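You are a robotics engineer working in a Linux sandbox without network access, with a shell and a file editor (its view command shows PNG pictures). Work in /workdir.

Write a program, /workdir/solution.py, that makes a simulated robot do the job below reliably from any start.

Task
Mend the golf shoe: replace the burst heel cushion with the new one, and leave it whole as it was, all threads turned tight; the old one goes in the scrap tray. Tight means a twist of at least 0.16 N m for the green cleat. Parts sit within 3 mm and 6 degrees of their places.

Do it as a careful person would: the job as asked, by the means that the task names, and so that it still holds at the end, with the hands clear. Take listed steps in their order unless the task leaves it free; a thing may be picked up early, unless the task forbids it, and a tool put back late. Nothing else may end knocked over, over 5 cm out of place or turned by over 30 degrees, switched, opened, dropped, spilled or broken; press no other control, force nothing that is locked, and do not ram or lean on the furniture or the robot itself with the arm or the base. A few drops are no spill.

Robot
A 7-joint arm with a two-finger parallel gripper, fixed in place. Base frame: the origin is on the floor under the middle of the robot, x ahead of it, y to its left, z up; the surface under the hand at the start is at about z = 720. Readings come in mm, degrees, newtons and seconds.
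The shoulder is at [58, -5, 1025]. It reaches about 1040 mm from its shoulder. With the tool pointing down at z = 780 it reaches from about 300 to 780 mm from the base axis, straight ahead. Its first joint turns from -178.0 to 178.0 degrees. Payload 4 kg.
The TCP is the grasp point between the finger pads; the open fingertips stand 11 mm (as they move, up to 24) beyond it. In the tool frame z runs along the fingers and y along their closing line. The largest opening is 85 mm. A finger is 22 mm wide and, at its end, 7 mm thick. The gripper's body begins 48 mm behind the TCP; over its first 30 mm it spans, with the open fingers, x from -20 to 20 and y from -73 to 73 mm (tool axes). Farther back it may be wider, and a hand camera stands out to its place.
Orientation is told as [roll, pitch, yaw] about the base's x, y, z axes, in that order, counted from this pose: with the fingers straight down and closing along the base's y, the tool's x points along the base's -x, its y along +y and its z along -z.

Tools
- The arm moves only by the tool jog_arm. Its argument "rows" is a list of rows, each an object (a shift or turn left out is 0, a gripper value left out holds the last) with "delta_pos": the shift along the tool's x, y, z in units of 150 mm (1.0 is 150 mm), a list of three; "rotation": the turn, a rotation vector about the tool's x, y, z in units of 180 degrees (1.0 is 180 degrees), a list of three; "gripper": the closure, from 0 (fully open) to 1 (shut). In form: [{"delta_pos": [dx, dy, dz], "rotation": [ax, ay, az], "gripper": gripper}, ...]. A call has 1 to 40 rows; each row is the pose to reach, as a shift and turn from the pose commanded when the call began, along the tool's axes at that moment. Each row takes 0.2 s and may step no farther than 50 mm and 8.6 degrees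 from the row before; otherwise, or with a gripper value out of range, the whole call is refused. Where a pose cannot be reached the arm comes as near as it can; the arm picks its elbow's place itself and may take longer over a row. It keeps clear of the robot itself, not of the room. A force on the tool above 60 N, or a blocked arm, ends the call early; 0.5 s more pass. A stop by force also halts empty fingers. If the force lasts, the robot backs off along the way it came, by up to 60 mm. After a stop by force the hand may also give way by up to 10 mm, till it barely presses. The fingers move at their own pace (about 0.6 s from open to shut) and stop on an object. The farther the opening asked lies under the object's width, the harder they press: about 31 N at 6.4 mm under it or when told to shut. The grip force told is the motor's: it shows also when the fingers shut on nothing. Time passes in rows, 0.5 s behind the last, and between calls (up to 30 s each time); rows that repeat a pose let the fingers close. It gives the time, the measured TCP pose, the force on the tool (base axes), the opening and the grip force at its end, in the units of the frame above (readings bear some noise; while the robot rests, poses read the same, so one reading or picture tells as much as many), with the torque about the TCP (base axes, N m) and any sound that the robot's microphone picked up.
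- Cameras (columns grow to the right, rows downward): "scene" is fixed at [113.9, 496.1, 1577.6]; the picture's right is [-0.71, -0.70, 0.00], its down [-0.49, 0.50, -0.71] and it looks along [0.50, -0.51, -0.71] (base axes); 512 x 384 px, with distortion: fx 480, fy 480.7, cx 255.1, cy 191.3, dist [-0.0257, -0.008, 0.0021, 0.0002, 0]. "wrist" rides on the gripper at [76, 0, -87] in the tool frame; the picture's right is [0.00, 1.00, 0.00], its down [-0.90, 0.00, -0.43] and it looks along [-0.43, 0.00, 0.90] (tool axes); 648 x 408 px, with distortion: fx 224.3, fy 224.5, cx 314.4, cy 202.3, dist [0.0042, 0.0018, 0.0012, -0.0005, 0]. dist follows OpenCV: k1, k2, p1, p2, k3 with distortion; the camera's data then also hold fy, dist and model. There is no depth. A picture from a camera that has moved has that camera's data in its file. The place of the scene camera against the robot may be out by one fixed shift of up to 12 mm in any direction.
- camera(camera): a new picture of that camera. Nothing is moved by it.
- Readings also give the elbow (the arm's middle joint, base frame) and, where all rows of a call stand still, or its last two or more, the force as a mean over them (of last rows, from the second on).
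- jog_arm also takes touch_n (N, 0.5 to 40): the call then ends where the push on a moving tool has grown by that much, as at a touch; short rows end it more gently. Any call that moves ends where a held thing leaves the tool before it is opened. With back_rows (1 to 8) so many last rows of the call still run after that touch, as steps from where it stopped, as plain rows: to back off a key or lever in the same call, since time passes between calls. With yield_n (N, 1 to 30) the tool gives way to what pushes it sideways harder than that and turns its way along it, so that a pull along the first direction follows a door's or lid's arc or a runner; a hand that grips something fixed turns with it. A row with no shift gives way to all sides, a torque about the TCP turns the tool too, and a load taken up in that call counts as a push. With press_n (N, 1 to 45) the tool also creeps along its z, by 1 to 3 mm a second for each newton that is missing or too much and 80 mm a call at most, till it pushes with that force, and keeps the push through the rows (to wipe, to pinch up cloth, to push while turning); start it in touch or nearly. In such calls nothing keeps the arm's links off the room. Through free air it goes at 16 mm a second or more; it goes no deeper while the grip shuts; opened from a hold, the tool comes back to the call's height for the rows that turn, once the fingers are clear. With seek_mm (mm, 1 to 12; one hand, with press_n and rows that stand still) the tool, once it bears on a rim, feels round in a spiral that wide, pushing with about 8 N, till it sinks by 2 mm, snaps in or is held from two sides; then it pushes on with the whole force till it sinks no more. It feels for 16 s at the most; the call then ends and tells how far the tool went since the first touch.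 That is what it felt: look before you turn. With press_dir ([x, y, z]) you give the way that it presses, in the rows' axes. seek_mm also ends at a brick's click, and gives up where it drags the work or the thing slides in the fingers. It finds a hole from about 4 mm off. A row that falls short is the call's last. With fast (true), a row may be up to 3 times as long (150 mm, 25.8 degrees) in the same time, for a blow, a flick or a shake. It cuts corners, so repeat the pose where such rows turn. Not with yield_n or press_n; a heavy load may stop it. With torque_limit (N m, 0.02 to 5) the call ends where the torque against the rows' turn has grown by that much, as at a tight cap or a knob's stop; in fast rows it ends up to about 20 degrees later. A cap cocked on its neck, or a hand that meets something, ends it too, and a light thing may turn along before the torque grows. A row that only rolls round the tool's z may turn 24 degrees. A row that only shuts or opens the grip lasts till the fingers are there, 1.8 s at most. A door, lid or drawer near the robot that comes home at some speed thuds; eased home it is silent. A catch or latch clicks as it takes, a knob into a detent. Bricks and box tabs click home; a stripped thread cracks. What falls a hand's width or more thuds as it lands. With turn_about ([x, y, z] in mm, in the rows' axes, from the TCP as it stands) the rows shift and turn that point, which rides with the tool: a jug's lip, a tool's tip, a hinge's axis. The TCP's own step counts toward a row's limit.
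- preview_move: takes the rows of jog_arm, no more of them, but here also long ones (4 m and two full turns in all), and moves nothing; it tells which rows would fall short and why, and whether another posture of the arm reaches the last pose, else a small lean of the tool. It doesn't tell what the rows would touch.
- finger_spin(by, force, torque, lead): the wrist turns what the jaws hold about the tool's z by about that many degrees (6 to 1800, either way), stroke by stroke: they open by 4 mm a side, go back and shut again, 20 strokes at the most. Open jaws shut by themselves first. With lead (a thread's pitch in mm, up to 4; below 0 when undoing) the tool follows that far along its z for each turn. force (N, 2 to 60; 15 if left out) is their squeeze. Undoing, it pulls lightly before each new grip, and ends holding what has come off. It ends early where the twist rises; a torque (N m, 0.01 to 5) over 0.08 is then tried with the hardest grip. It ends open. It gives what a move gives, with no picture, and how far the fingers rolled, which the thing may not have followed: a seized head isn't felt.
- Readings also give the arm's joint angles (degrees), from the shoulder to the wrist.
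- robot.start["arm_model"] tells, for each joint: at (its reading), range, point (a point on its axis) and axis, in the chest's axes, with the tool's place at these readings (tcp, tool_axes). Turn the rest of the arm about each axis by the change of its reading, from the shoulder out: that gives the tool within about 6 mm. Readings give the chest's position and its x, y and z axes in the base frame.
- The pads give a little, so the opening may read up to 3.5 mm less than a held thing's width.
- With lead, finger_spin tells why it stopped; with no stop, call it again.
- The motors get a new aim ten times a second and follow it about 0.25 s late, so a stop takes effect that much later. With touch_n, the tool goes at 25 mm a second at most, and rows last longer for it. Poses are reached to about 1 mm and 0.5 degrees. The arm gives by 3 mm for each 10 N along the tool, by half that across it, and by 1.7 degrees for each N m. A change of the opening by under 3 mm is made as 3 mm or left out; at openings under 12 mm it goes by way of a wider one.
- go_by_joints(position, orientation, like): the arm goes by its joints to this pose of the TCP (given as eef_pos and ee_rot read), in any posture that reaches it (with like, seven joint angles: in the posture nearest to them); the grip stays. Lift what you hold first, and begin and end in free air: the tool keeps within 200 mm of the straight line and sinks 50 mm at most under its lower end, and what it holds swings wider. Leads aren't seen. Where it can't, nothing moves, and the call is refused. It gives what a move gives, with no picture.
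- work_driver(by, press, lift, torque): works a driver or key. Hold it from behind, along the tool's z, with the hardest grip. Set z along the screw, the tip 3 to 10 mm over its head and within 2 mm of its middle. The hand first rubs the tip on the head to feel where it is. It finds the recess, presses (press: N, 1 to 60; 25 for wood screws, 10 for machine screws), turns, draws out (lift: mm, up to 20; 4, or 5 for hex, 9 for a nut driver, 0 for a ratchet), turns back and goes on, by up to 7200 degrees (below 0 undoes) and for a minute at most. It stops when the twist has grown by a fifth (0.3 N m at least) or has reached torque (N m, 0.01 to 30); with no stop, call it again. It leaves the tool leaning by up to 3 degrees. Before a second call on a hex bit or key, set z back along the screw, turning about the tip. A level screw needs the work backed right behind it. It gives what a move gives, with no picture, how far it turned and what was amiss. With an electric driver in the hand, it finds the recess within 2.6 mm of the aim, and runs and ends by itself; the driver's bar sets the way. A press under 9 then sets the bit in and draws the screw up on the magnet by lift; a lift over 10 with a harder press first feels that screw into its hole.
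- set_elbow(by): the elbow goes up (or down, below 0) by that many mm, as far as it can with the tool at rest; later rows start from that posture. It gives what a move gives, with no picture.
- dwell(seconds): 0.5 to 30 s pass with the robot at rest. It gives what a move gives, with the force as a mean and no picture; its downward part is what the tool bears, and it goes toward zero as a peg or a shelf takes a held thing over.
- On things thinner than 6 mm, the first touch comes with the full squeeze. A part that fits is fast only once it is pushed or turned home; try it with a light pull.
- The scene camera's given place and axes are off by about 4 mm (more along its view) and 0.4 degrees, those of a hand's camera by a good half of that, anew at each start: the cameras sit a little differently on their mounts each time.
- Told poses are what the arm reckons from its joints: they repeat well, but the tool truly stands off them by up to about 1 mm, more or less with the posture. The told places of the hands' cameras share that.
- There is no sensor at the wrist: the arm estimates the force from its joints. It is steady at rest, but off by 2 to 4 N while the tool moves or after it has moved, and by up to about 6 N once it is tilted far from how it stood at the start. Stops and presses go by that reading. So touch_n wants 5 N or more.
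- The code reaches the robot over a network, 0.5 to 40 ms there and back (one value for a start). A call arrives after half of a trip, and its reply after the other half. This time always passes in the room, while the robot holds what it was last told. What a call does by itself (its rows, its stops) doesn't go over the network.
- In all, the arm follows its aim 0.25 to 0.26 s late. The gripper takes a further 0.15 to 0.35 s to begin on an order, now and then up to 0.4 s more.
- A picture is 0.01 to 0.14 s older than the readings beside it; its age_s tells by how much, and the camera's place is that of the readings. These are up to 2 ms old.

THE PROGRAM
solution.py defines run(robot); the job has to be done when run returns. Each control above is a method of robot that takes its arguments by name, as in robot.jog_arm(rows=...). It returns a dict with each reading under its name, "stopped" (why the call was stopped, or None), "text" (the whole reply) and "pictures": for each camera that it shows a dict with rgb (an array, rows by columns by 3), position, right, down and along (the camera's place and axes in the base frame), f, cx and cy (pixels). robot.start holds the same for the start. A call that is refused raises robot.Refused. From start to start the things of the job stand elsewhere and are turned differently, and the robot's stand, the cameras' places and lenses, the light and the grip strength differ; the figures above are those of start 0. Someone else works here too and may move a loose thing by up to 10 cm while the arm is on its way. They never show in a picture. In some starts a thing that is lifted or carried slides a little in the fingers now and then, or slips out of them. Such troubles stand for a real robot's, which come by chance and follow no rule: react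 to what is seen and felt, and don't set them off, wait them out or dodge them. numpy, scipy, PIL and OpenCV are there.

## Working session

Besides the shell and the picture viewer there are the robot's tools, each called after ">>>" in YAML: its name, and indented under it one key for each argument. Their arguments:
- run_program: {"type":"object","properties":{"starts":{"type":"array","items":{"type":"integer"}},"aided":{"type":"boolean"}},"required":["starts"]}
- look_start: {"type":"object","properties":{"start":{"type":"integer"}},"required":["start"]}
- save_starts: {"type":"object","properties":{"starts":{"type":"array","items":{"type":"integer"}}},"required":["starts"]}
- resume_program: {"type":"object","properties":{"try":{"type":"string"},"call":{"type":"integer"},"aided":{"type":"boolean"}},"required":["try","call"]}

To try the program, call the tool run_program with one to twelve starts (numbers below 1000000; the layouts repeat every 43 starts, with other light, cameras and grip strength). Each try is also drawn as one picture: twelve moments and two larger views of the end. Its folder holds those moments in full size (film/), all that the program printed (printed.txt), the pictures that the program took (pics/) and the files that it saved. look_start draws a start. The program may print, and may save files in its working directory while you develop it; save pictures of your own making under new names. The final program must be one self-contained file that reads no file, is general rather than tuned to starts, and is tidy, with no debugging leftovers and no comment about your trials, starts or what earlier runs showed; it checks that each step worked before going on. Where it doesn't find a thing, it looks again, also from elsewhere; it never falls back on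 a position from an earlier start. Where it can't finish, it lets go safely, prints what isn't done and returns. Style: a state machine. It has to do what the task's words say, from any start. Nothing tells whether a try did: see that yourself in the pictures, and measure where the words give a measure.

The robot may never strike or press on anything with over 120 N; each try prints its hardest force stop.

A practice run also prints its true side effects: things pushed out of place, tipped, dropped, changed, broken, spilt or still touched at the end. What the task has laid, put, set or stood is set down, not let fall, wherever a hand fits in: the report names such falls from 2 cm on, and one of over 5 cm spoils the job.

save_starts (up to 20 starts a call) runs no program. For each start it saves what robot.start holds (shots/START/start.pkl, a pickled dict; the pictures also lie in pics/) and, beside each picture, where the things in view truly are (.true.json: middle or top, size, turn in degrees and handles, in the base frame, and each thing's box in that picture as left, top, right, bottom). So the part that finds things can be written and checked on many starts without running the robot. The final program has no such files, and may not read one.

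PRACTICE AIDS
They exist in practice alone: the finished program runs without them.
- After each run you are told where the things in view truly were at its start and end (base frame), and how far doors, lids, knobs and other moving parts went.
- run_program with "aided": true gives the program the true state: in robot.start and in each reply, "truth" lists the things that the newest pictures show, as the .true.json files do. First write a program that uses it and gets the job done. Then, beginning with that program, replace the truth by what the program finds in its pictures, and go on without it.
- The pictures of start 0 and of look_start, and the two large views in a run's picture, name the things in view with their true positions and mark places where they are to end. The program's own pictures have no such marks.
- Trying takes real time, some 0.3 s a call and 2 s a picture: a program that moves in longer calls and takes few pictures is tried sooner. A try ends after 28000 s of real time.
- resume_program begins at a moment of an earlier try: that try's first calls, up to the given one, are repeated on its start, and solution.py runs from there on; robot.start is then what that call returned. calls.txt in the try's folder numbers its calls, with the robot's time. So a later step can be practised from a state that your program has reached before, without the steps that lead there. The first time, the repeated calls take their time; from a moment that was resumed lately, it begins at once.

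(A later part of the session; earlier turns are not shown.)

```bash
cd /workdir; cat src/d_arm.py src/e_bench.py
```

```text
# ---------------------------------------------------------------- the arm

NEAREST = 245.0             # the wrist keeps this far from the shoulder, so that the elbow is never fully bent


def camera_pose(picture):
    frame = pose(picture["position"])
    frame[:3, :3] = Rotation.from_matrix(np.c_[picture["right"], picture["down"], picture["along"]]).as_matrix()
    return frame


def hand_spheres(tool, width):
    """Spheres (x, y, z, radius) that hold the hand, its cameras and the wrist at this pose and opening."""
    half, tip = width / 2, fingertip(width)
    sided = [(6, half + 3.5, tip - 6, 6), (-6, half + 3.5, tip - 6, 6), (0, half + 8, tip - 26, 12),
             (0, half + 14, tip - 48, 17), (0, 38 + 0.3 * half, -60, 22), (55, 25, -165, 30)]
    middle = [(0, 0, -95, 42), (76, 0, -98, 28), (-52, 0, -95, 32)] + [(0, 0, z, 46) for z in range(-135, -320, -40)]
    spheres = np.array(sided + [(x, -y, z, r) for x, y, z, r in sided] + middle)
    return np.c_[apply(tool, spheres[:, :3]), spheres[:, 3]]


class Arm:
    """Moves the robot in base coordinates and keeps its latest readings."""

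    def __init__(self, robot):
        self.robot = robot
        self.read(robot.start)
        self.aim = self.tool
        self.mount = inverse(self.tool) @ camera_pose(robot.start["pictures"]["wrist"])
        model = robot.start["arm_model"]
        points = np.array(model["point"])
        self.shoulder = np.array(robot.start["chest position"]) + [*points[0, :2], points[1, 2]]
        self.upper_arm = np.linalg.norm(points[3] - points[1])
        self.forearm = np.linalg.norm(points[5] - points[3])
        self.hand_length = np.linalg.norm(model["tcp"] - points[5])

    def read(self, reply):
        self.tool = pose(reply["eef_pos"])
        self.tool[:3, :3] = Rotation.from_euler("xyz", reply["ee_rot"], degrees=True).as_matrix() @ DOWN[:3, :3]
        self.width, self.squeeze = reply["width"], reply["gripper_force"]
        self.force = np.array(reply["wrist_force"], float)
        self.joints = reply["joint angles"]
        return reply

    def look(self):
        picture = self.robot.camera(camera="wrist")["pictures"]["wrist"]
        return View(picture, self.tool @ self.mount, self.tool, self.width)

    def middle_yaw(self, position):
        """The hand's yaw at which the last joint stands in the middle of its range."""
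        x, y = position[:2] - self.shoulder[:2]
        return math.degrees(math.atan2(y, x)) + 180

    def roll(self, tool):
        """About where the last joint stands at this pose."""
        return wrap(hand_yaw(tool) - self.middle_yaw(tool[:3, 3]))

    def wrist(self, tool):
        """Where the wrist is at this pose, counted from the shoulder."""
        return apply(tool, [0, 0, -self.hand_length]) - self.shoulder

    def inner_slack(self, tool):
        return np.linalg.norm(self.wrist(tool)) - NEAREST

    def slack(self, tool):
        """How far the wrist could move out from this pose before the elbow is straight or the wrist fully bent."""
        wrist = self.wrist(tool)
        span = np.linalg.norm(wrist)
        fold = math.acos(min((self.forearm ** 2 + span ** 2 - self.upper_arm ** 2) / (2 * self.forearm * span), 1))
        slope = math.asin(wrist[2] / span) - fold
        forearm = np.r_[math.cos(slope) * wrist[:2] / np.linalg.norm(wrist[:2]), math.sin(slope)]
        bend = math.acos(np.clip(forearm @ tool[:3, 2], -1, 1))
        return min(self.upper_arm + self.forearm - span, self.hand_length * (math.radians(108) - bend))

    def is_contorted(self):
        """Whether the wrist has flipped over or the upper arm is wound far round."""
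        return self.joints[5] < 0 or abs(self.joints[2]) > 90

    def within_reach(self, tool):
        """This pose or, if it lies too far out or in, the same with the hand leaning just enough."""
        axis = np.cross(tool[:3, 3] - self.shoulder, [0, 0, 1])
        step = twist([0, 0, 0, *(0.8 * axis / np.linalg.norm(axis))])[:3, :3]
        leaning = tool.copy()
        for _ in range(60):
            if self.inner_slack(leaning) < 0:
                leaning[:3, :3] = step.T @ leaning[:3, :3]
            elif self.slack(leaning) < 5:
                leaning[:3, :3] = step @ leaning[:3, :3]
            else:
                break
        return leaning

    def turn_to(self, goal):
        """The change of yaw that leads to this pose within the last joint's range."""
        turn = wrap(hand_yaw(goal) - hand_yaw(self.aim))
        swing = self.middle_yaw(goal[:3, 3]) - self.middle_yaw(self.aim[:3, 3])
        return min((turn, turn - 360, turn + 360),
                   key=lambda option: abs(self.joints[6] + option - swing) - 10 * (option == turn))

    def path(self, goal, pace):
        turn = self.turn_to(goal)
        shift = goal[:3, 3] - self.aim[:3, 3]
        tilt = untwist(inverse(pose(yaw=turn) @ self.aim) @ goal)[3:]
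        count = max(1, math.ceil(np.linalg.norm(shift) / pace), math.ceil((abs(turn) + np.linalg.norm(tilt)) / 6.5))
        poses = [self.aim]
        for share in np.arange(1, count + 1) / count:
            frame = pose(yaw=turn * share) @ self.aim @ twist([0, 0, 0, *(tilt * share)])
            frame[:3, 3] = self.aim[:3, 3] + shift * share
            step = untwist(inverse(poses[-1]) @ self.within_reach(frame))
            parts = 1 + int(np.linalg.norm(step[3:]) / 8)
            poses += [poses[-1] @ twist(step * (part + 1) / parts) for part in range(parts)]
        return poses[1:]

    def follow(self, poses, opening=None, **options):
        """Go through these poses.  Gives why the arm stopped short, or None."""
        for first in range(0, len(poses), 20):
            part = poses[first:first + 20]
            steps = [untwist(inverse(self.aim) @ frame) for frame in part]
            rows = [{"delta_pos": (step[:3] / 150).tolist(), "rotation": (step[3:] / 180).tolist()} for step in steps]
            if opening is not None:
                rows[0]["gripper"] = 1 - opening / 85
            reply = self.read(self.robot.jog_arm(rows=rows, **options))
            if reply["stopped"] or "out of reach" in reply["text"]:
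                self.aim = self.tool
                return reply["stopped"] or "out of reach"
            self.aim = part[-1]
        miss = untwist(inverse(self.aim) @ self.tool)
        self.aim = self.tool if np.abs(miss).max() > 3 else self.aim @ twist(miss / 3)
        return None

    def move(self, goal, pace=45.0, opening=None, **options):
        """Go straight to a pose, by `pace` mm a row.  Gives why the arm stopped short, or None."""
        return self.follow(self.path(self.within_reach(goal), pace), opening, **options)

    def grip(self, opening):
        self.read(self.robot.jog_arm(rows=[{"gripper": 1 - opening / 85}]))

    def seek(self):
        """Press lightly along the fingers and feel round for a hole."""
        self.read(self.robot.jog_arm(rows=[{"delta_pos": [0, 0, 0]}] * 2, press_n=10, seek_mm=3))
        self.aim = self.tool

    def slide(self, shift):
        """Shift the tool sideways while it presses lightly down."""
        turn = self.aim[:3, :3].T
        rows = [{"delta_pos": (turn @ shift * share / 150).tolist()} for share in np.linspace(0, 1, 16)]
        self.read(self.robot.jog_arm(rows=rows, press_n=7, press_dir=(turn @ [0, 0, -1]).tolist()))
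        self.aim = self.tool

    def swing(self, goal):
        """Go to a pose in free air by the joints, with the elbow up."""
        like = [self.middle_yaw(goal[:3, 3]) - 180, 30, 0, 70, 0, 80, self.roll(goal)]
        angles = Rotation.from_matrix(goal[:3, :3] @ DOWN[:3, :3]).as_euler("xyz", degrees=True)
        reply = self.read(self.robot.go_by_joints(position=goal[:3, 3].tolist(), orientation=angles.tolist(),
                                                  like=[float(angle) for angle in like]))
        self.aim = self.tool
        return reply["stopped"]

    def spin(self, **options):
        reply = self.read(self.robot.finger_spin(**options))
        self.aim = self.tool
        return reply


# ---------------------------------------------------------------- the bench

WORKTOP = 720.0             # about where the table is; the true heights are measured
TRAVEL = 105.0              # the TCP's height over the heel seat on its way about
CRAMPED = 160.0             # the awkwardness from which a pose of the hand is ruled out
HOVER = 45.0                # the hand's height over its grip while it measures a thing
OVERTURN = -50              # the hand's lean when it takes a thing to turn it over
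LOOKOUTS = [(260, -20), (60, -90), (-200, -30), (60, 0), (400, -40), (60, -230), (60, 110)]


@dataclass(eq=False)
class Thing:
    name: str
    face: Kind
    home: np.ndarray = None     # its place in the shoe's frame
    parking: float = 0.0        # where along the shoe it is best set aside
    back: Kind = None           # what it is like when upside down, where that differs
    pose: np.ndarray = None     # where it was last seen or set down
    upside_down: bool = False

    @property
    def kind(self):
        return self.back if self.upside_down and self.back else self.face


def squared(kind, in_hand):
    """Of a thing's poses in the hand that look alike, the one whose front faces the camera."""
    if kind is CLEAT:
        return in_hand @ pose(yaw=-heading(DOWN @ in_hand @ pose(yaw=180)))
    return in_hand if in_hand[0, 0] > -0.5 or kind.period > 180 else in_hand @ pose(yaw=180)


def clamped(kind, in_hand):
    """The pose that a thing takes in the hand when the fingers shut on its sides."""
    middle = [0, 0, kind.height / 2]
    frame = twist([0, 0, 0, math.degrees(math.atan(in_hand[1, 2] / in_hand[2, 2])), 0, 0]) @ in_hand
    frame[:3, 3] += apply(in_hand, middle) - apply(frame, middle)
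    frame[1, 3] = 0
    return squared(kind, frame)


def toppled(kind, frame):
    """Where a layer comes to lie when it is stood on its far end, tilted beyond the upright and let go."""
    end = kind.outline.points[:, 0].max()
    return frame @ twist([end, 0, kind.outline.points[0, 2], 0, -106, 0]) @ pose((end, 0, 0), 180)


def cheapest(options):
    """The choice with the least cost among pairs of cost and choice, or None."""
    return min(options, key=lambda option: option[0], default=(0, None))[1]


def alike(first, second):
    """Whether two poses of the hand are much the same."""
    return bool(np.all(np.abs(untwist(inverse(first) @ second)) < [10, 10, 20, 15, 15, 25]))


def is_square(in_hand):
    """Whether a thing is held upright, with its front toward the camera."""
    return in_hand[0, 0] > 0.9 and slant(in_hand) < 7


class Bench:
    """Where the shoe and the things around it are, and the poses that the hand can take among them."""

    def __init__(self, arm):
        self.arm = arm
        pocket = pose((0, 0, POCKET_FLOOR))
        self.cleats = [Thing("the rear heel cleat", CLEAT, pose(CLEAT_SEATS[0]), -130),
                       Thing("the front heel cleat", CLEAT, pose(CLEAT_SEATS[1]), -80)]
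        self.heel = Thing("the heel's three layers", HEEL, pose(), 20)
        self.layers = [Thing("the heel wedge", WEDGE, pose(), back=overturned(WEDGE, grip_x=-12, width=55)),
                       Thing("the shank plate", PLATE, pose((0, 0, 14), 180),
                             back=overturned(PLATE, stilt=9, width=21, opening=38)),
                       Thing("the heel tread", TREAD, pose((0, 0, 17)), back=overturned(TREAD, grip_x=-12))]
        self.old = Thing("the burst cushion", OLD_CUSHION, pocket, 160)
        self.new = Thing("the new cushion", NEW_CUSHION, pocket, 160)
        self.tray = Thing("the scrap tray", TRAY)
        self.things = [*self.cleats, self.heel, *self.layers, self.old, self.new, self.tray]
        self.shoe = None            # the shoe's pose
        self.landmarks = None       # the edges of the shoe that stay in sight all along
        self.board_view = None      # the latest picture from above the shoe
        self.misses = []            # the grips that have come to nothing
        self.bumps = []             # the places on the board where something unseen lies in the way

    def over(self, position):
        """The upright hand at a place in the shoe's frame, with the camera on the toe's side."""
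        return hand_pose(apply(self.shoe, position), heading(self.shoe) + 180)

    def board(self, x, y, yaw=0.0):
        return self.shoe @ pose((x, y, BOARD_LEVEL), yaw)

    def on_shoe(self, frame):
        return frame[2, 3] > self.shoe[2, 3] - 40

    def on_board(self, frame):
        return abs(frame[2, 3] - self.board(0, 0)[2, 3]) < 0.1

    def is_near(self, frame):
        """Whether a pose lies on the board or on the table round it, short of the leaflet."""
        x, y, _ = apply(inverse(self.shoe), frame[:3, 3])
        return -420 < x < 550 and -450 < y < 170

    def in_tray(self, point):
        return bool(np.all(np.abs(apply(inverse(self.tray.pose), point)[:2]) < [50, 40]))

    def ground(self, point):
        """The height of the board at a point or, beside the board, of the table."""
        x, y, _ = apply(inverse(self.shoe), point)
        return self.shoe[2, 3] + (BOARD_LEVEL if -355 < x < 485 and -185 < y < 115 else TABLE_LEVEL)

    def vantage(self, point, height, yaw):
        """The hand's pose from which the camera has a good view of a point."""
        back = 76 - (height + 87) * 0.25
        tool = hand_pose(np.asarray(point) + [0, 0, height], yaw) @ pose((-back, 0, 0))
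        inward = pose(yaw=self.arm.middle_yaw(tool[:3, 3]))[:3, 0]
        return pose(inward * max(25 - self.arm.slack(tool), 0) * 1.2) @ tool

    def watch_shoe(self, view):
        """Bring the shoe's pose up to date from a picture taken above it."""
        fit = refine(self.landmarks, [view], self.shoe, [1, 1, 0, 0, 0, 0.03], reaches=(3, 2, 1.5, 1.5))
        if fit.support < 0.6:
            starts = search(self.landmarks, view, self.shoe, 130, np.arange(-40, 41, 1.5), 1.5)
            fits = [refine(self.landmarks, [view], start, [4, 4, 0, 0, 0, 3]) for start in starts]
            fit = max(fits, key=lambda fit: fit.support * fit.seen, default=fit)
        if fit.support < 0.6 or fit.seen < 0.3:
            return False
        for thing in self.things:
            if thing.pose is not None and self.on_shoe(thing.pose):
                thing.pose = fit.pose @ inverse(self.shoe) @ thing.pose
        self.shoe, self.board_view = fit.pose, view
        return True

    def doubles(self, thing):
        """The poses of the other things that look like this one."""
        if thing.kind is not CLEAT:
            return []
        return ([self.shoe @ pose(seat) for seat in CLEAT_SEATS[2:]]
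                + [cleat.pose for cleat in self.cleats if cleat is not thing])

    def clearance(self, spheres, ignore):
        """The least distance of these spheres (base frame) from the shoe, its stand and the things around."""
        capsules = [(self.board(0, 0), *span, 37 - BOARD_LEVEL) for span in ((-12, 95, 39), (95, 142, 46))]
        capsules += [(self.board(0, y), -5, 135, 36, 14) for y in (-30, 30)]
        for thing in self.things:
            if thing.pose is not None and not self.on_shoe(thing.pose) and thing not in ignore:
                parts = TRAY_WALLS if thing is self.tray else [(pose(), *thing.kind.span)]
                capsules += [(thing.pose @ frame, *span, thing.kind.height) for frame, *span in parts]
        least = math.inf
        for frame, start, end, radius, height in capsules:
            x, y, z = apply(inverse(frame), spheres[:, :3]).T
            side = np.hypot(x - np.clip(x, start, end), y) - radius
            gaps = np.where(z > height, np.hypot(np.maximum(side, 0), z - height), side)
            least = min(least, (gaps - spheres[:, 3]).min())
        return least

    def awkwardness(self, tool, opening, ignore):
        """How much a pose near the board, and the way down to it, suffer from tight room or the arm's limits."""
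        way = [self.arm.within_reach(raised(tool, height)) for height in (0, 60, 120)]
        spheres = np.vstack([hand_spheres(frame, opening) for frame in way])
        beyond_board = (apply(inverse(self.shoe), spheres[:, :3])[:, 1] + spheres[:, 3]).max() - 150
        return (12 * max(12 - self.clearance(spheres, ignore), 0) + 2 * max(beyond_board, 0)
                + 10 * max(18 - min(self.arm.slack(tool), self.arm.inner_slack(tool)), 0)
                + 3 * max(abs(self.arm.roll(tool)) - 135, 0))

    def grip_pose(self, kind, frame, turn=180.0, lean=0.0):
        """The hand's pose round a thing that lies at `frame`, with the fingertips clear of the ground."""
        corner = 1.5 + 6 * math.cos(math.radians(lean)) + 11 * math.sin(math.radians(abs(lean)))
        pivot = hand_pose([kind.grip_x, 0, max(kind.tips + 6, corner)], turn, lean)
        return (level(frame) if kind.edgewise else frame) @ pivot @ pose((0, 0, 6 - fingertip(kind.width)))

    def plan_grip(self, thing):
        """The hand's pose that takes the thing where it lies, or None if there is no room."""
        kind, on_shoe = thing.kind, self.on_shoe(thing.pose)
        leans = [0] if on_shoe else range(-50, 51, 10)
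        options = []
        for turn, lean in itertools.product(kind.turns, leans):
            tool = self.grip_pose(kind, thing.pose, turn, lean)
            cost = 0 if on_shoe else self.awkwardness(tool, kind.opening, [thing])
            if cost < CRAMPED:
                cost += abs(lean) + 0.05 * abs(wrap(hand_yaw(tool) - heading(self.shoe) - 180))
                cost += 40 * (not is_square(clamped(kind, inverse(tool) @ thing.pose)))
                cost += 200 * (thing.upside_down and lean != OVERTURN)
                cost += 25 * sum(alike(tool, miss) for miss in self.misses)
                options.append((cost - 8 * alike(raised(tool, HOVER), self.arm.aim), tool))
        return cheapest(options)

    def plan_touch(self, thing, ways, steepest):
        """The hand's poses that lead the shut fingertips along the easiest of some ways, or None.

        The ways are given in the thing's frame, for the lowest edge of the fingertips.
        """
        options = []
        for way, turn, lean in itertools.product(ways, range(0, 360, 45), range(-steepest, steepest + 1, 10)):
            tip = hand_pose([0, 0, 0], turn, lean) @ pose((-11 * np.sign(lean), 0, -fingertip(0)))
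            tools = [level(thing.pose) @ pose(point) @ tip for point in way]
            cost = max(self.awkwardness(tool, 0, [thing, *self.layers]) for tool in tools)
            if cost < CRAMPED:
                options.append((cost + abs(lean) + 0.2 * (turn % 90), tools))
        return cheapest(options)

    def plan_push(self, thing, sides):
        """The start and end of a rising stroke that tips a thing off its edge toward one of these sides, or None."""
        half, top = thing.kind.height / 2, thing.kind.edgewise
        landings = {side: np.array([[*apply(thing.pose, [side * (half + top / 2), 0, 0]), top / 2]]) for side in sides}
        return self.plan_touch(thing, [[(-side * (half + 18), 0, 0.3 * top), (side * half, 0, top)]
                                       for side in sides if self.clearance(landings[side], [thing]) > 0], 0)

    def plan_drag(self, thing):
        """The start and end of a stroke that draws a thing by its top to where there is room, or None."""
        kind = thing.kind
        top = np.array([0, 0, max(kind.height, kind.edgewise)])

        def cramp(direction):
            grip = self.grip_pose(kind, level(thing.pose) @ pose(55 * direction))
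            return self.awkwardness(grip, kind.opening, self.things)

        directions = sorted((pose(yaw=yaw)[:3, 0] for yaw in range(0, 360, 30)), key=cramp)
        strokes = (self.plan_touch(thing, [[top - 0.3 * kind.size * direction, top + length * direction]], 50)
                   for length in (50, 25, 10) for direction in directions[:2])
        return next(filter(None, strokes), None)

    def patch_of(self, thing, view):
        """Where a patch of a thing's colour and size is seen on the ground, with x across its narrow way; or None."""
        kind = thing.kind
        for blob in view.blobs(kind.colour, least=25):
            ground = self.ground(view.on_level(blob, self.board(0, 0)[2, 3]).mean(axis=0))
            middle = ground + kind.edgewise / 2
            doubles = [view.on_level(view.pixels(frame[:3, 3]), middle)[0, :2] for frame in self.doubles(thing)]
            centre, sides, angle = cv2.minAreaRect(view.on_level(blob, middle)[:, :2].astype(np.float32))
            frame = pose((*centre, ground), angle + 90 * (sides[0] > sides[1]))
            if (0.5 * kind.height < min(sides) and 0.7 * kind.edgewise < max(sides) < 1.8 * kind.edgewise
                    and len(blob) > 0.7 * cv2.contourArea(cv2.convexHull(blob.astype(np.int32)))
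                    and all(math.dist(centre, double) > 22 for double in doubles)
                    and self.is_near(frame) and not self.in_tray(frame[:3, 3])
                    and self.clearance(np.array([[*centre, ground + 15, 0]]), [thing]) > 0):
                return frame
        return None

    def bareness(self, frames, kind):
        """For each pose, the share of the board round a thing lying there that is seen to be free."""
        start, end, radius = kind.span
        margin = radius + 12
        x, y = np.meshgrid(np.arange(start - margin, end + margin + 1, 4), np.arange(-margin, margin + 1, 4))
        patch = np.c_[x.ravel(), y.ravel(), np.zeros(x.size)]
        points = np.array([apply(frame, patch) for frame in frames])
        seen = self.board_view.sees(points)
        colours = np.log(self.board_view.sample(self.board_view.pixels(points)).clip(0) + 10)
        colours -= np.median(colours[seen], axis=0)
        shade = colours.mean(axis=-1)
        plain = (np.abs(colours - shade[..., None]).max(axis=-1) < 0.09) & (np.abs(shade) < 0.55)
        return np.where(seen, plain, 0.8).mean(axis=1)

    def plan_parking(self, thing, in_hand):
        """Where on the board a held thing is best set down, so that it can be taken again squarely."""
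        kind = thing.kind
        start, end, radius = kind.span
        body = np.array([(x, 0, 0) for x in np.linspace(start, end, 5)])
        spots = list(itertools.product(range(-280, 381, 12), (-130, -145, -70, -10)))
        options = []
        for (x, y), bare in zip(spots, self.bareness([self.board(x, y) for x, y in spots], kind)):
            room = self.clearance(np.c_[apply(self.board(x, y), body), np.full(5, radius)], [thing])
            cost = 0.1 * abs(x - thing.parking) + 0.3 * abs(y + 130) + 600 * (1 - bare) + 10 * max(22 - room, 0)
            cost += 150 * any(apart(self.board(x, y), bump) < kind.size + 45 for bump in [*self.bumps, self.tray.pose])
            options += [(cost, self.board(x, y, yaw)) for yaw in range(0, 360, kind.period)]
        best, least = None, math.inf
        for cost, place in sorted(options, key=lambda option: option[0]):
            if cost < least:
                tools = place @ inverse(in_hand), self.grip_pose(kind, place, lean=OVERTURN * thing.upside_down)
                cost += max(self.awkwardness(tool, kind.opening, [thing]) for tool in tools)
                cost += 0.05 * abs(self.arm.turn_to(tools[0]))
            if cost < least:
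                best, least = place, cost
        return best

    def plan_scrapping(self, in_hand):
        """The hand's pose that lays the burst cushion in the middle of the tray."""
        options = []
        for turn, lean in itertools.product(range(0, 360, 15), range(-45, 46, 5)):
            hand = hand_pose([0, 0, 0], heading(self.tray.pose) + turn, lean)
            tilt = slant(hand @ in_hand)
            middle = apply(self.tray.pose, [0, 0, TRAY_FLOOR + 8 + 18 * math.sin(math.radians(tilt))])
            tool = pose(middle) @ hand @ pose(-apply(in_hand, [0, 0, 8]))
            cost = tilt + 0.2 * max(lean, 0) + 0.03 * abs(wrap(hand_yaw(tool) - hand_yaw(self.arm.aim)))
            options.append((cost + self.awkwardness(tool, OLD_CUSHION.opening, [self.old, self.tray]), tool))
        return cheapest(options)
```

```bash
cd /workdir; cat src/f_worker.py
```

```text
# ---------------------------------------------------------------- moving, feeling and looking

class Worker(Bench):
    """The small skills that the states are made of."""

    def __init__(self, arm):
        super().__init__(arm)
        self.held = None            # the thing between the fingers
        self.in_hand = None         # its pose in the tool's frame
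        self.sure_grip = False      # it was taken from lying flat on the board, so that pose can be trusted

    def holds(self, kind):
        return self.arm.squeeze > 10 and abs(self.arm.width - kind.width) < 5

    def check_hold(self):
        if self.held and not self.holds(self.held.kind):
            raise Lost

    def go(self, goal, pace=45.0, opening=None):
        """Move through free air; slowly, and ready to stop at a touch, where that is close beside the shoe."""
        tight = (self.landmarks is not None and not self.on_shoe(goal)
                 and self.clearance(hand_spheres(goal, self.arm.width), self.things) < 10)
        stopped = self.arm.move(goal, 5, opening, touch_n=20) if tight else self.arm.move(goal, pace, opening)
        self.check_hold()
        if stopped:
            raise Blocked(stopped)

    def rise(self):
        gap = self.shoe[2, 3] + TRAVEL - self.arm.aim[2, 3]
        if gap > 12:
            self.go(raised(self.arm.aim, gap), 35)

    def unwind(self):
        """Bring the arm back to its usual posture, high over the board."""
        self.arm.move(raised(self.arm.aim, TRAVEL))
        with contextlib.suppress(self.arm.robot.Refused):
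            self.arm.swing(self.arm.within_reach(self.over((60, -130, 2 * TRAVEL))))

    def travel(self, goal, opening=None):
        """Go up, across and down to a pose."""
        self.rise()
        if self.arm.is_contorted():
            self.unwind()
        gap = max(self.shoe[2, 3] + TRAVEL - goal[2, 3], 0)
        self.go(raised(goal, gap), opening=opening)
        if gap:
            self.go(goal, 25)

    def feel_way(self, goal, pace=3.0, force=6.0):
        """Move slowly toward a pose until something resists.  Gives the tool's height over that pose."""
        self.arm.move(goal, pace, touch_n=force)
        self.check_hold()
        return self.arm.tool[2, 3] - goal[2, 3]

    def feel_top(self, thing, margin=5.0):
        """Touch a thing in its place with the shut fingers.  Gives how much too high it stands."""
        touch = self.over(apply(thing.home, [0, 0, thing.kind.height + fingertip(0)]))
        self.go(raised(touch, STUD_TIP), opening=0)
        errors = []
        for _ in range(2):
            self.go(raised(touch, margin + 2), 20)
            errors.append(self.feel_way(raised(touch, -margin), pace=2) - margin)
        self.go(raised(touch, STUD_TIP))
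        return min(errors)

    def release(self):
        """Let the held thing go and draw the hand clear of it."""
        thing, self.held = self.held, None
        thing.pose = self.arm.tool @ self.in_hand
        self.arm.grip(thing.kind.opening)
        self.go(raised(self.arm.aim, 45), 20)

    def set_down(self, leeway):
        """Set the held thing down on the board, unless it meets something more than `leeway` too soon."""
        thing = self.held
        place = self.plan_parking(thing, self.in_hand)
        tool = place @ inverse(self.in_hand)
        self.travel(raised(tool, 35))
        self.feel_way(raised(tool, 8), pace=5)
        if self.feel_way(raised(tool, -14)) - 14 > leeway:
            self.bumps.append(place)
            return False
        self.release()
        thing.pose = place
        return True

    def push_over(self, thing, sides):
        """Tip a thing off its edge with the shut fingers.  Gives whether there was room to try."""
        stroke = self.plan_push(thing, sides)
        if stroke is None:
            return False
        self.travel(raised(stroke[0], thing.kind.edgewise + 10), 0)
        if self.feel_way(stroke[0], pace=5) < 5:
            self.feel_way(stroke[1], pace=5, force=10)
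        self.go(raised(self.arm.aim, 30), 15)
        return True

    def visit_shoe(self):
        """Go above the shoe and see how it stands; beside it with the plate, which would hide it."""
        side = -90 if self.held and self.held.kind is PLATE else 0
        near, far = (50, side, TRAVEL), (90, side, TRAVEL + 70)
        for position in (near, near, far, near):
            goal = self.over(position)
            self.travel(goal, None if self.held else 85)
            view = self.arm.look()
            if self.watch_shoe(view) and position is near and apart(goal, self.over(near)) < 10:
                return view
        raise Trouble("the shoe is not to be seen where it stood")

    def sees_heel_seated(self, view):
        fit = spot(HEEL, [view], self.shoe, 3)
        return fit is not None and np.abs(untwist(inverse(self.shoe) @ fit.pose)).max() < 3

    def best_match(self, thing, view, around, radius, heights):
        """The best match for a thing near a pose, tried on several levels, or None."""
        spread = LEVEL if thing is self.tray else ASLANT
        fits = [spot(thing.kind, [view], raised(around, height), radius, spread, self.doubles(thing))
                for height in heights]
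        return max(filter(None, fits), key=lambda fit: fit.support, default=None)

    def survey_shoe(self, thing):
        """Look for a thing anywhere on top of the shoe."""
        view = self.visit_shoe()
        return self.best_match(thing, view, self.shoe @ pose((60, 0, 0)), 110, range(-5, 56, 15))

    def look_down(self, frame, yaw):
        """A picture of the board round a place, taken from over the shoe's height."""
        self.travel(self.vantage([*frame[:2, 3], self.board(0, 0)[2, 3]], TRAVEL - BOARD_LEVEL + 10, yaw))
        return self.arm.look()

    def board_views(self, thing):
        """Pictures of where a thing last was, then of the whole board, each with the place that it looks at."""
        places = [self.board(x, y) for x, y in LOOKOUTS]
        if thing.pose is not None:
            places.insert(0, pose([*thing.pose[:2, 3], places[0][2, 3]]))
        for turn, place in itertools.product((180, 270), places):
            with contextlib.suppress(Blocked):
                yield self.look_down(place, heading(self.shoe) + turn), place

    def survey_board(self, thing):
        """Look for a thing that lies face up anywhere on the board; a second picture gives its height."""
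        for view, around in self.board_views(thing):
            fit = self.best_match(thing, view, around, 260, (0, 15) if thing in self.layers else (0,))
            if fit and self.is_near(fit.pose) and thing is not self.tray:
                along = self.shoe[:3, 0] * math.copysign(70, apply(inverse(self.shoe), fit.pose[:3, 3])[0] - 60)
                views = [view, self.look_down(pose(along) @ fit.pose, hand_yaw(self.arm.aim))]
                fit = spot(thing.kind, views, fit.pose, 25, ASLANT, self.doubles(thing))
            if fit and self.is_near(fit.pose):
                return fit
        return None

    def survey_patch(self, thing):
        """Look for a thing by its colour alone, and again from above it.  Gives whether it is found."""
        for view, around in self.board_views(thing):
            frame = self.patch_of(thing, view)
            if frame is not None and apart(frame, around) > 25:
                frame = self.patch_of(thing, self.look_down(frame, hand_yaw(self.arm.aim)))
            if frame is not None:
                thing.pose = frame
                return True
        return False

    def find_tray(self):
        fit = self.survey_board(self.tray) or self.survey_board(self.tray)
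        if fit is None:
            raise Trouble(f"{self.tray.name} is not to be found")
        self.tray.pose = fit.pose

    def is_scrapped(self):
        """Whether a new look at the tray shows the burst cushion in it."""
        self.find_tray()
        view = self.arm.look()
        return any(self.in_tray(view.on_level(blob, self.tray.pose[2, 3] + 18).mean(axis=0))
                   for blob in view.blobs(is_brown, least=40))

    def examine(self, thing):
        """Measure a thing's pose from two places just above it.  Gives whether it is there."""
        kind, hover = thing.kind, self.arm.aim
        sides = [hover @ pose((x, y, -25)) for x in (35, -15) for y in (35, -35)]
        self.go(min(sides, key=lambda side: self.awkwardness(side, kind.opening, [thing])))
        views = [self.arm.look()]
        self.go(hover)
        views.append(self.arm.look())
        return self.fit_seated(thing, views) or self.fit_loose(thing, views)

    def fit_seated(self, thing, views):
        """Whether a thing that is taken to be in its place is seen there; if so, its pose is brought up to date."""
        home = self.shoe @ thing.home
        if thing.kind is CLEAT or np.abs(untwist(inverse(home) @ thing.pose)).max() > 3:
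            return False
        fit = refine(thing.kind.outline, views, home, LEVEL)
        if fit.support < 0.65 or apart(fit.pose, home) > 3:
            return False
        thing.pose = refine(thing.kind.outline, views[1:], fit.pose, LEVEL).pose
        return True

    def fit_loose(self, thing, views):
        """The same for a thing that may lie anyhow near its last pose; after misses a poorer match will do."""
        kind, doubles, leniency = thing.kind, self.doubles(thing), 0.07 * min(len(self.misses), 3)
        upright = spot(kind, views, level(thing.pose), 25, UPRIGHT, doubles, leniency)
        aslant = spot(kind, views, thing.pose, 25, ASLANT, doubles, leniency)
        if aslant and (upright is None or upright.support < min(aslant.support - 0.1, 0.7)):
            thing.pose = aslant.pose
        elif upright:
            home, ground = self.shoe @ thing.home, self.ground(upright.pose[:3, 3])
            if apart(upright.pose, home) < 4 and upright.pose[2, 3] < home[2, 3] + kind.doubt:
                upright.pose[2, 3] = home[2, 3]
            elif abs(upright.pose[2, 3] - ground) < kind.doubt:
                upright.pose[2, 3] = ground
            thing.pose = refine(kind.outline, views[1:], upright.pose, LEVEL).pose
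        if thing.back and (upright or aslant):
            self.tell_face(thing, views)
        return bool(upright or aslant)

    def tell_face(self, layer, views):
        """See which way up a layer lies, by the lopsided outline round its holes."""
        face, back = (refine(kind.outline + stud_holes(kind.height, LIGHT if layer.face is TREAD else kind.tone),
                             views, layer.pose @ pose((0, 0, layer.kind.height - kind.height)), ASLANT)
                      for kind in (layer.face, layer.back))
        was, layer.upside_down = layer.upside_down, back.support > face.support + 0.03
        if was or layer.upside_down:
            layer.pose = (back if layer.upside_down else face).pose

    def is_at(self, kind, frame):
        """Whether a new picture shows such a thing at this pose."""
        fit = spot(kind, [self.arm.look()], frame, 4, ASLANT, leniency=0.1)
        return fit is not None and apart(fit.pose, frame) < 4

    def see_hold(self):
        """Measure how the held thing lies between the fingers.  Gives whether it is held squarely."""
        kind, view = self.held.kind, self.arm.look()
        outline = kind.held or kind.outline
        if kind is CLEAT:
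            starts = search(outline, view, self.arm.tool @ self.in_hand, 6, np.arange(0, 45, 4), 0.6, 1)
        else:
            starts = [self.arm.tool @ pose((shift, 0, 0)) @ self.in_hand for shift in (0, -4, 4)]
        fits = [refine(outline, [view], start, kind.play, reaches=(6, 4, 3, 2, 2, 1.5)) for start in starts]
        fit = max(fits, key=lambda fit: fit.support, default=None)
        if fit is None or fit.support < 0.45:
            return False
        self.in_hand = squared(kind, inverse(self.arm.tool) @ fit.pose)
        return is_square(self.in_hand)

    def reach_cleat(self, cleat, lift):
        """Put the open fingers round a cleat on its stud.  Gives the hand's pose, or None."""
        seat = raised(self.shoe @ cleat.home, lift)
        grip = self.grip_pose(CLEAT, seat)
        self.go(raised(grip, 22), opening=CLEAT.opening)
        return grip if self.feel_way(grip, pace=5) < 2 and self.is_at(CLEAT, seat) else None
```

```bash
cd /workdir; cat src/g_job.py
```

```text
# ---------------------------------------------------------------- the job

THREAD_PITCH = 1.25
TIGHT = 0.28                # N m, safely over the 0.16 that is asked
TRIES = 14                  # passes through any one state for one task

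Task = namedtuple("Task", "action thing")


class Job(Worker):
    """Works through a list of tasks.  Each state does one step, checks it and names the next state."""

    def __init__(self, robot):
        super().__init__(Arm(robot))
        self.robot = robot
        self.tasks = [Task("find", self.tray), *(Task("unscrew", cleat) for cleat in self.cleats),
                      Task("set aside", self.heel), Task("scrap", self.old),
                      Task("fit", self.new), Task("fit", self.heel),
                      *(Task(action, cleat) for action in ("fit", "tighten") for cleat in self.cleats[::-1]),
                      Task("look in the tray for", self.old), Task("look over", self.heel)]
        self.passes = Counter()

    @property
    def thing(self):
        return self.tasks[0].thing

    @property
    def fitting(self):
        return self.tasks[0].action in ("fit", "tighten")

    def count(self, state):
        """How often this state has been entered for the present task."""
        return self.passes[state, self.tasks[0]]

    def run(self):
        state = self.find_shoe
        try:
            while state:
                self.passes[state, self.tasks[0]] += 1
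                if self.count(state) > TRIES:
                    raise Trouble(f"no headway in the state '{state.__name__}'")
                try:
                    state = state()
                except Lost:
                    state = self.recover
                except Blocked:
                    state = self.back_off
        except (Trouble, self.robot.Refused) as trouble:
            self.give_up(trouble)

    def give_up(self, trouble):
        """Set down what is held, lift the hand clear and say what is left to do."""
        print(f"Stopped: {trouble}.")
        with contextlib.suppress(Blocked, Lost, self.robot.Refused):
            if self.held:
                self.set_down(leeway=math.inf)
        with contextlib.suppress(Blocked, Lost, self.robot.Refused):
            if self.shoe is not None:
                self.rise()
        for action, thing in self.tasks:
            print(f"Not done: {action} {thing.name}.")

    # ------------------------------------------------------------ the shoe

    def find_shoe(self):
        """Look down at the shoe, where the first pictures suggest it and then all round."""
        height = WORKTOP + 10 - BOARD_LEVEL
        hints = [find_cleat_pattern(View(picture, camera_pose(picture)), height)
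                 for picture in self.robot.start["pictures"].values()]
        points = [hint[:3, 3] for hint in hints if hint is not None]
        points += [apply(pose(yaw=yaw), [radius, 0, 0]) for radius in (660, 480) for yaw in (0, -25, 25, -50, 50)]
        for point in points:
            for _ in range(3):
                self.arm.swing(self.vantage([*point[:2], height], 200, self.arm.middle_yaw(point)))
                self.shoe = find_cleat_pattern(self.arm.look(), height)
                if self.shoe is None:
                    break
                last, point = point, apply(self.shoe, [60, 0, 0])
                if np.linalg.norm((point - last)[:2]) < 40:
                    return self.measure_shoe
        raise Trouble("the shoe is not to be found")

    def measure_shoe(self):
        """Calibrate the camera on the cleats from several sides, and feel the shoe's height."""
        arm, views, sightings = self.arm, [], []
        for x, y, height, turn in ((60, 0, 125, 0), (20, 0, 150, 280), (120, -40, 115, 250), (75, 0, 115, 180)):
            self.go(self.vantage(apply(self.shoe, [x, y, 0]), height, heading(self.shoe) + turn))
            views.append(arm.look())
            sightings.append(sight_cleats(views[-1], self.shoe, 14))
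            if sum(map(len, sightings)) < 3 * len(views):
                return self.find_shoe
            _, self.shoe, _ = bundle(views, sightings, self.shoe, np.array([0.01] * 6 + [50] * 4))
        spread = np.array([3, 3, 3, 0.2, 0.2, 0.2, 50, 50, 50, 50])
        _, self.shoe, miss = bundle(views, sightings, self.shoe, spread)
        if miss > 0.5 or len(set().union(*sightings)) < 5:
            return self.find_shoe

        error = self.feel_top(self.heel, 10)
        if abs(error) > 9:
            return self.find_shoe
        self.shoe[2, 3] += error
        spread[8] = 0.01
        offset, self.shoe, _ = bundle(views, sightings, self.shoe, spread)
        arm.mount = arm.mount @ offset

        self.landmarks = WAIST.where(WAIST.points[:, 0] > 52)
        for number in (2, 3, 4):
            phase = next(heading(found[number]) for found in sightings[::-1] if number in found) - heading(self.shoe)
            self.landmarks += CLEAT.outline.moved(pose(CLEAT_SEATS[number], phase))
        for thing in (*self.cleats, self.heel, self.old):
            thing.pose = self.shoe @ thing.home
        return self.begin_task

    def locate_tray(self):
        self.find_tray()
        return self.end_task

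    def inspect(self):
        view = self.visit_shoe()
        if len(sight_cleats(view, self.shoe, 3)) < 5 or not self.sees_heel_seated(view):
            return self.inspect
        return self.end_task

    # ------------------------------------------------------------ tasks

    def begin_task(self):
        action, thing = self.tasks[0]
        if action == "set aside" or action == "fit" and thing.pose is None:
            return self.locate
        if action in ("unscrew", "scrap", "tighten"):
            self.visit_shoe()
        return {"find": self.locate_tray, "unscrew": self.unscrew, "scrap": self.approach, "fit": self.approach,
                "tighten": self.screw_on, "look in the tray for": self.check_scrap, "look over": self.inspect}[action]

    def end_task(self):
        self.tasks.pop(0)
        if self.tasks:
            return self.begin_task
        print("The shoe is mended, and the burst cushion lies in the scrap tray.")
        return None

    def recover(self):
        """Go on after the held thing has slipped from the fingers."""
        self.release()
        return self.locate

    def back_off(self):
        """Go on after the arm has been stopped."""
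        if self.landmarks is None:
            self.go(raised(self.arm.aim, 60))
            return self.find_shoe
        self.visit_shoe()
        return self.deliver if self.held else self.begin_task

    def split(self):
        """Go on layer by layer, since the heel's layers may no longer lie true on one another."""
        tasks = [Task("set aside", layer) for layer in self.layers[::-1]]
        for task in self.tasks:
            if task.thing is not self.heel or task.action == "look over":
                tasks.append(task)
            elif task.action == "fit":
                tasks += [Task("fit", layer) for layer in self.layers]
        for layer in self.layers:
            layer.pose = self.heel.pose @ layer.home
        self.tasks, self.heel.pose = tasks, None
        return self.begin_task

    # ------------------------------------------------------------ taking a thing

    def locate(self):
        thing = self.thing
        if thing is self.heel:
            return self.locate_heel
        if thing is self.old and self.count(self.locate) > 4 and self.is_scrapped():
            print("The burst cushion fell into the tray and could not be laid there anew.")
            return self.end_task
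        surveys = self.survey_shoe, self.survey_board
        first, second = surveys if self.count(self.locate) % 2 else surveys[::-1]
        fit = first(thing) or second(thing)
        if fit is None:
            return self.topple
        thing.pose = fit.pose
        return self.approach

    def locate_heel(self):
        """Find the heel's layers in their place, or still stacked on the board."""
        if self.sees_heel_seated(self.visit_shoe()):
            self.heel.pose = self.shoe @ self.heel.home
            return self.approach
        if self.count(self.locate_heel) > 4 or self.survey_shoe(self.heel):
            return self.split
        fit = self.survey_board(self.heel)
        if fit is None or slant(fit.pose) > 8 or abs(fit.pose[2, 3] - self.board(0, 0)[2, 3]) > 7:
            return self.split
        self.heel.pose = fit.pose
        return self.approach

    def topple(self):
        """Push over a small thing whose face is not to be seen, as it may stand on its edge."""
        thing = self.thing
        if thing.kind.edgewise and self.survey_patch(thing):
            self.misses.clear()
            return self.locate if self.push_over(thing, (1, -1)) else self.drag
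        if self.count(self.topple) > 4:
            raise Trouble(f"{thing.name} is not to be found")
        return self.postpone if thing.back else self.locate

    def postpone(self):
        """Clear away the layers that may cover this one, and look for its other side after that."""
        self.thing.upside_down = not self.thing.upside_down
        if not self.fitting:
            task = self.tasks.pop(0)
            self.tasks.insert(sum(other.action == "set aside" for other in self.tasks), task)
        return self.locate

    def approach(self):
        """Hover over the thing, ready to grip it, and measure how it lies."""
        thing, kind = self.thing, self.thing.kind
        grip = self.plan_grip(thing)
        if grip is None:
            return self.drag
        self.travel(raised(grip, HOVER), kind.opening)
        if not self.examine(thing):
            self.misses.append(grip)
            return self.topple if kind.edgewise and len(self.misses) % 2 == 0 else self.locate
        if kind is CLEAT and apart(thing.pose, self.shoe @ thing.home) < 3:
            return self.unscrew
        if self.tasks[0].action == "set aside" and self.on_board(thing.pose) and not thing.upside_down:
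            return self.end_task
        better = self.plan_grip(thing)
        return self.grasp if better is not None and thing.kind is kind and alike(grip, better) else self.approach

    def drag(self):
        """Put a fingertip on a thing that lies too near the shoe to be gripped, and draw it out."""
        if self.in_tray(self.thing.pose[:3, 3]):
            return self.locate
        stroke = self.plan_drag(self.thing)
        if stroke is None:
            raise Trouble(f"there is no room to reach {self.thing.name}")
        start, end = stroke
        self.travel(raised(start, 30), 0)
        if self.feel_way(raised(start, -25)) < 45:
            self.arm.slide(end[:3, 3] - start[:3, 3])
        self.go(raised(self.arm.aim, 25), 15)
        return self.locate

    def grasp(self):
        arm, thing, kind = self.arm, self.thing, self.thing.kind
        grip = self.plan_grip(thing)
        self.misses.append(grip)
        self.go(raised(grip, kind.height + 9), 20)
        if self.feel_way(grip, pace=5) > 3.5 or not self.is_at(kind, thing.pose):
            return self.locate
        arm.grip(kind.width - 11)
        if not self.holds(kind):
            arm.grip(kind.opening)
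            return self.locate
        self.misses.clear()
        if thing in self.layers and not self.on_board(thing.pose) and not self.on_shoe(thing.pose):
            self.bumps.append(thing.pose)
        self.held, self.in_hand = thing, clamped(kind, inverse(arm.tool) @ thing.pose)
        crosswise = kind.period == 180 and arm.width > kind.width + 1.1
        if crosswise and self.in_hand[0, 0] > 0.5:
            self.in_hand = squared(kind, self.in_hand @ pose(yaw=90))
        self.sure_grip = self.on_board(thing.pose) and is_square(self.in_hand) and not thing.upside_down
        return self.lift

    def lift(self):
        """Raise the gripped thing clear of the studs; let it be if it sticks."""
        start = self.arm.aim
        if self.feel_way(raised(start, 42), pace=5, force=15) > -5:
            return self.deliver
        self.feel_way(start, force=15)
        self.release()
        return self.locate

    def unscrew(self):
        cleat = self.thing
        if self.reach_cleat(cleat, 0) is None:
            return self.locate
        for _ in range(4):
            if "come off" in str(self.arm.spin(by=-1800, lead=-THREAD_PITCH, torque=0.6)["stopped"]):
                self.held, self.in_hand = cleat, DOWN @ pose((0, 0, -CLEAT.tips - fingertip(CLEAT.width)), 180)
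                self.sure_grip = False
                return self.lift
        return self.locate

    # ------------------------------------------------------------ putting it where it goes

    def deliver(self):
        if self.thing is self.old:
            return self.scrap
        if self.thing.upside_down and self.in_hand[0, 2] > 0.68:
            return self.turn_over if self.thing.kind is CLEAT else self.tip_over
        return self.insert if self.fitting and self.sure_grip else self.park

    def park(self):
        """Set the held thing down on the board: for later, or to get a better grip on it."""
        self.rise()
        self.see_hold()
        if not self.set_down(leeway=6 * self.count(self.park)):
            self.visit_shoe()
            return self.park
        if not self.fitting:
            return self.approach if self.thing in self.layers else self.end_task
        return self.split if self.thing is self.heel and self.count(self.park) > 1 else self.approach

    def turn_over(self):
        """Stand the cleat, which is held aslant, on its edge and push it over onto its other face."""
        cleat = self.held
        self.in_hand = self.in_hand @ twist([0, 0, CLEAT.height / 2, 0, -90, 0]) @ pose((0, 0, -CLEAT.edgewise / 2))
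        cleat.upside_down = False
        self.set_down(leeway=math.inf)
        self.push_over(cleat, (1,))
        return self.locate

    def tip_over(self):
        """Stand the layer, which is held aslant, on its end and let it tip over onto its back."""
        layer = self.held
        self.travel(self.over((60, -130, TRAVEL)))
        self.see_hold()
        self.in_hand = toppled(layer.kind, self.in_hand)
        self.set_down(leeway=math.inf)
        layer.upside_down = False
        return self.approach

    def scrap(self):
        self.find_tray()
        tool = self.plan_scrapping(self.in_hand)
        self.travel(raised(tool, 40))
        self.feel_way(raised(tool, 6), pace=5)
        fit = refine(TRAY.outline, [self.arm.look()], self.tray.pose, [3, 3, 0, 0, 0, 3], reaches=(10, 6, 4, 3, 2))
        if fit.support < 0.4 or apart(fit.pose, self.tray.pose) > 10 or self.feel_way(raised(tool, -8)) > 14:
            return self.scrap
        self.release()
        return self.check_scrap

    def check_scrap(self):
        return self.end_task if self.is_scrapped() else self.locate

    def insert(self):
        """Put the held thing in its place on the shoe."""
        thing, kind = self.thing, self.thing.kind
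        self.visit_shoe()
        for clear in (12, 5):
            if not self.see_hold():
                return self.park
            seated = self.shoe @ thing.home @ inverse(self.in_hand)
            above = raised(seated, STUD_TIP - thing.home[2, 3] + clear)
            self.go(above)
        short = self.feel_way(raised(seated, -2), pace=2.5, force=8) - 2
        if short > kind.rest + 1.5:
            self.arm.seek()
            self.check_hold()
            short = self.feel_way(raised(seated, -2), pace=2.5, force=8) - 2
        if short > kind.rest + 2:
            self.feel_way(raised(above, 8), pace=5, force=15)
            return self.insert if self.count(self.insert) % 2 else self.park
        self.release()
        return self.screw_on if kind is CLEAT else self.check_seat

    def screw_on(self):
        grip = self.reach_cleat(self.thing, 2)
        if grip is None:
            return self.locate
        for _ in range(3):
            if "torque" in str(self.arm.spin(by=900, lead=THREAD_PITCH, torque=TIGHT)["stopped"]):
                self.go(raised(self.arm.aim, 25), 15)
                return self.check_seat
            self.go(grip)
        self.thing.upside_down = True       # its two faces look alike, but only one takes the thread
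        return self.locate

    def check_seat(self):
        thing = self.thing
        if not -2 < self.feel_top(thing) < 1:
            return self.locate
        thing.pose = self.shoe @ thing.home
        return self.end_task


def run(robot):
    Job(robot).run()
```

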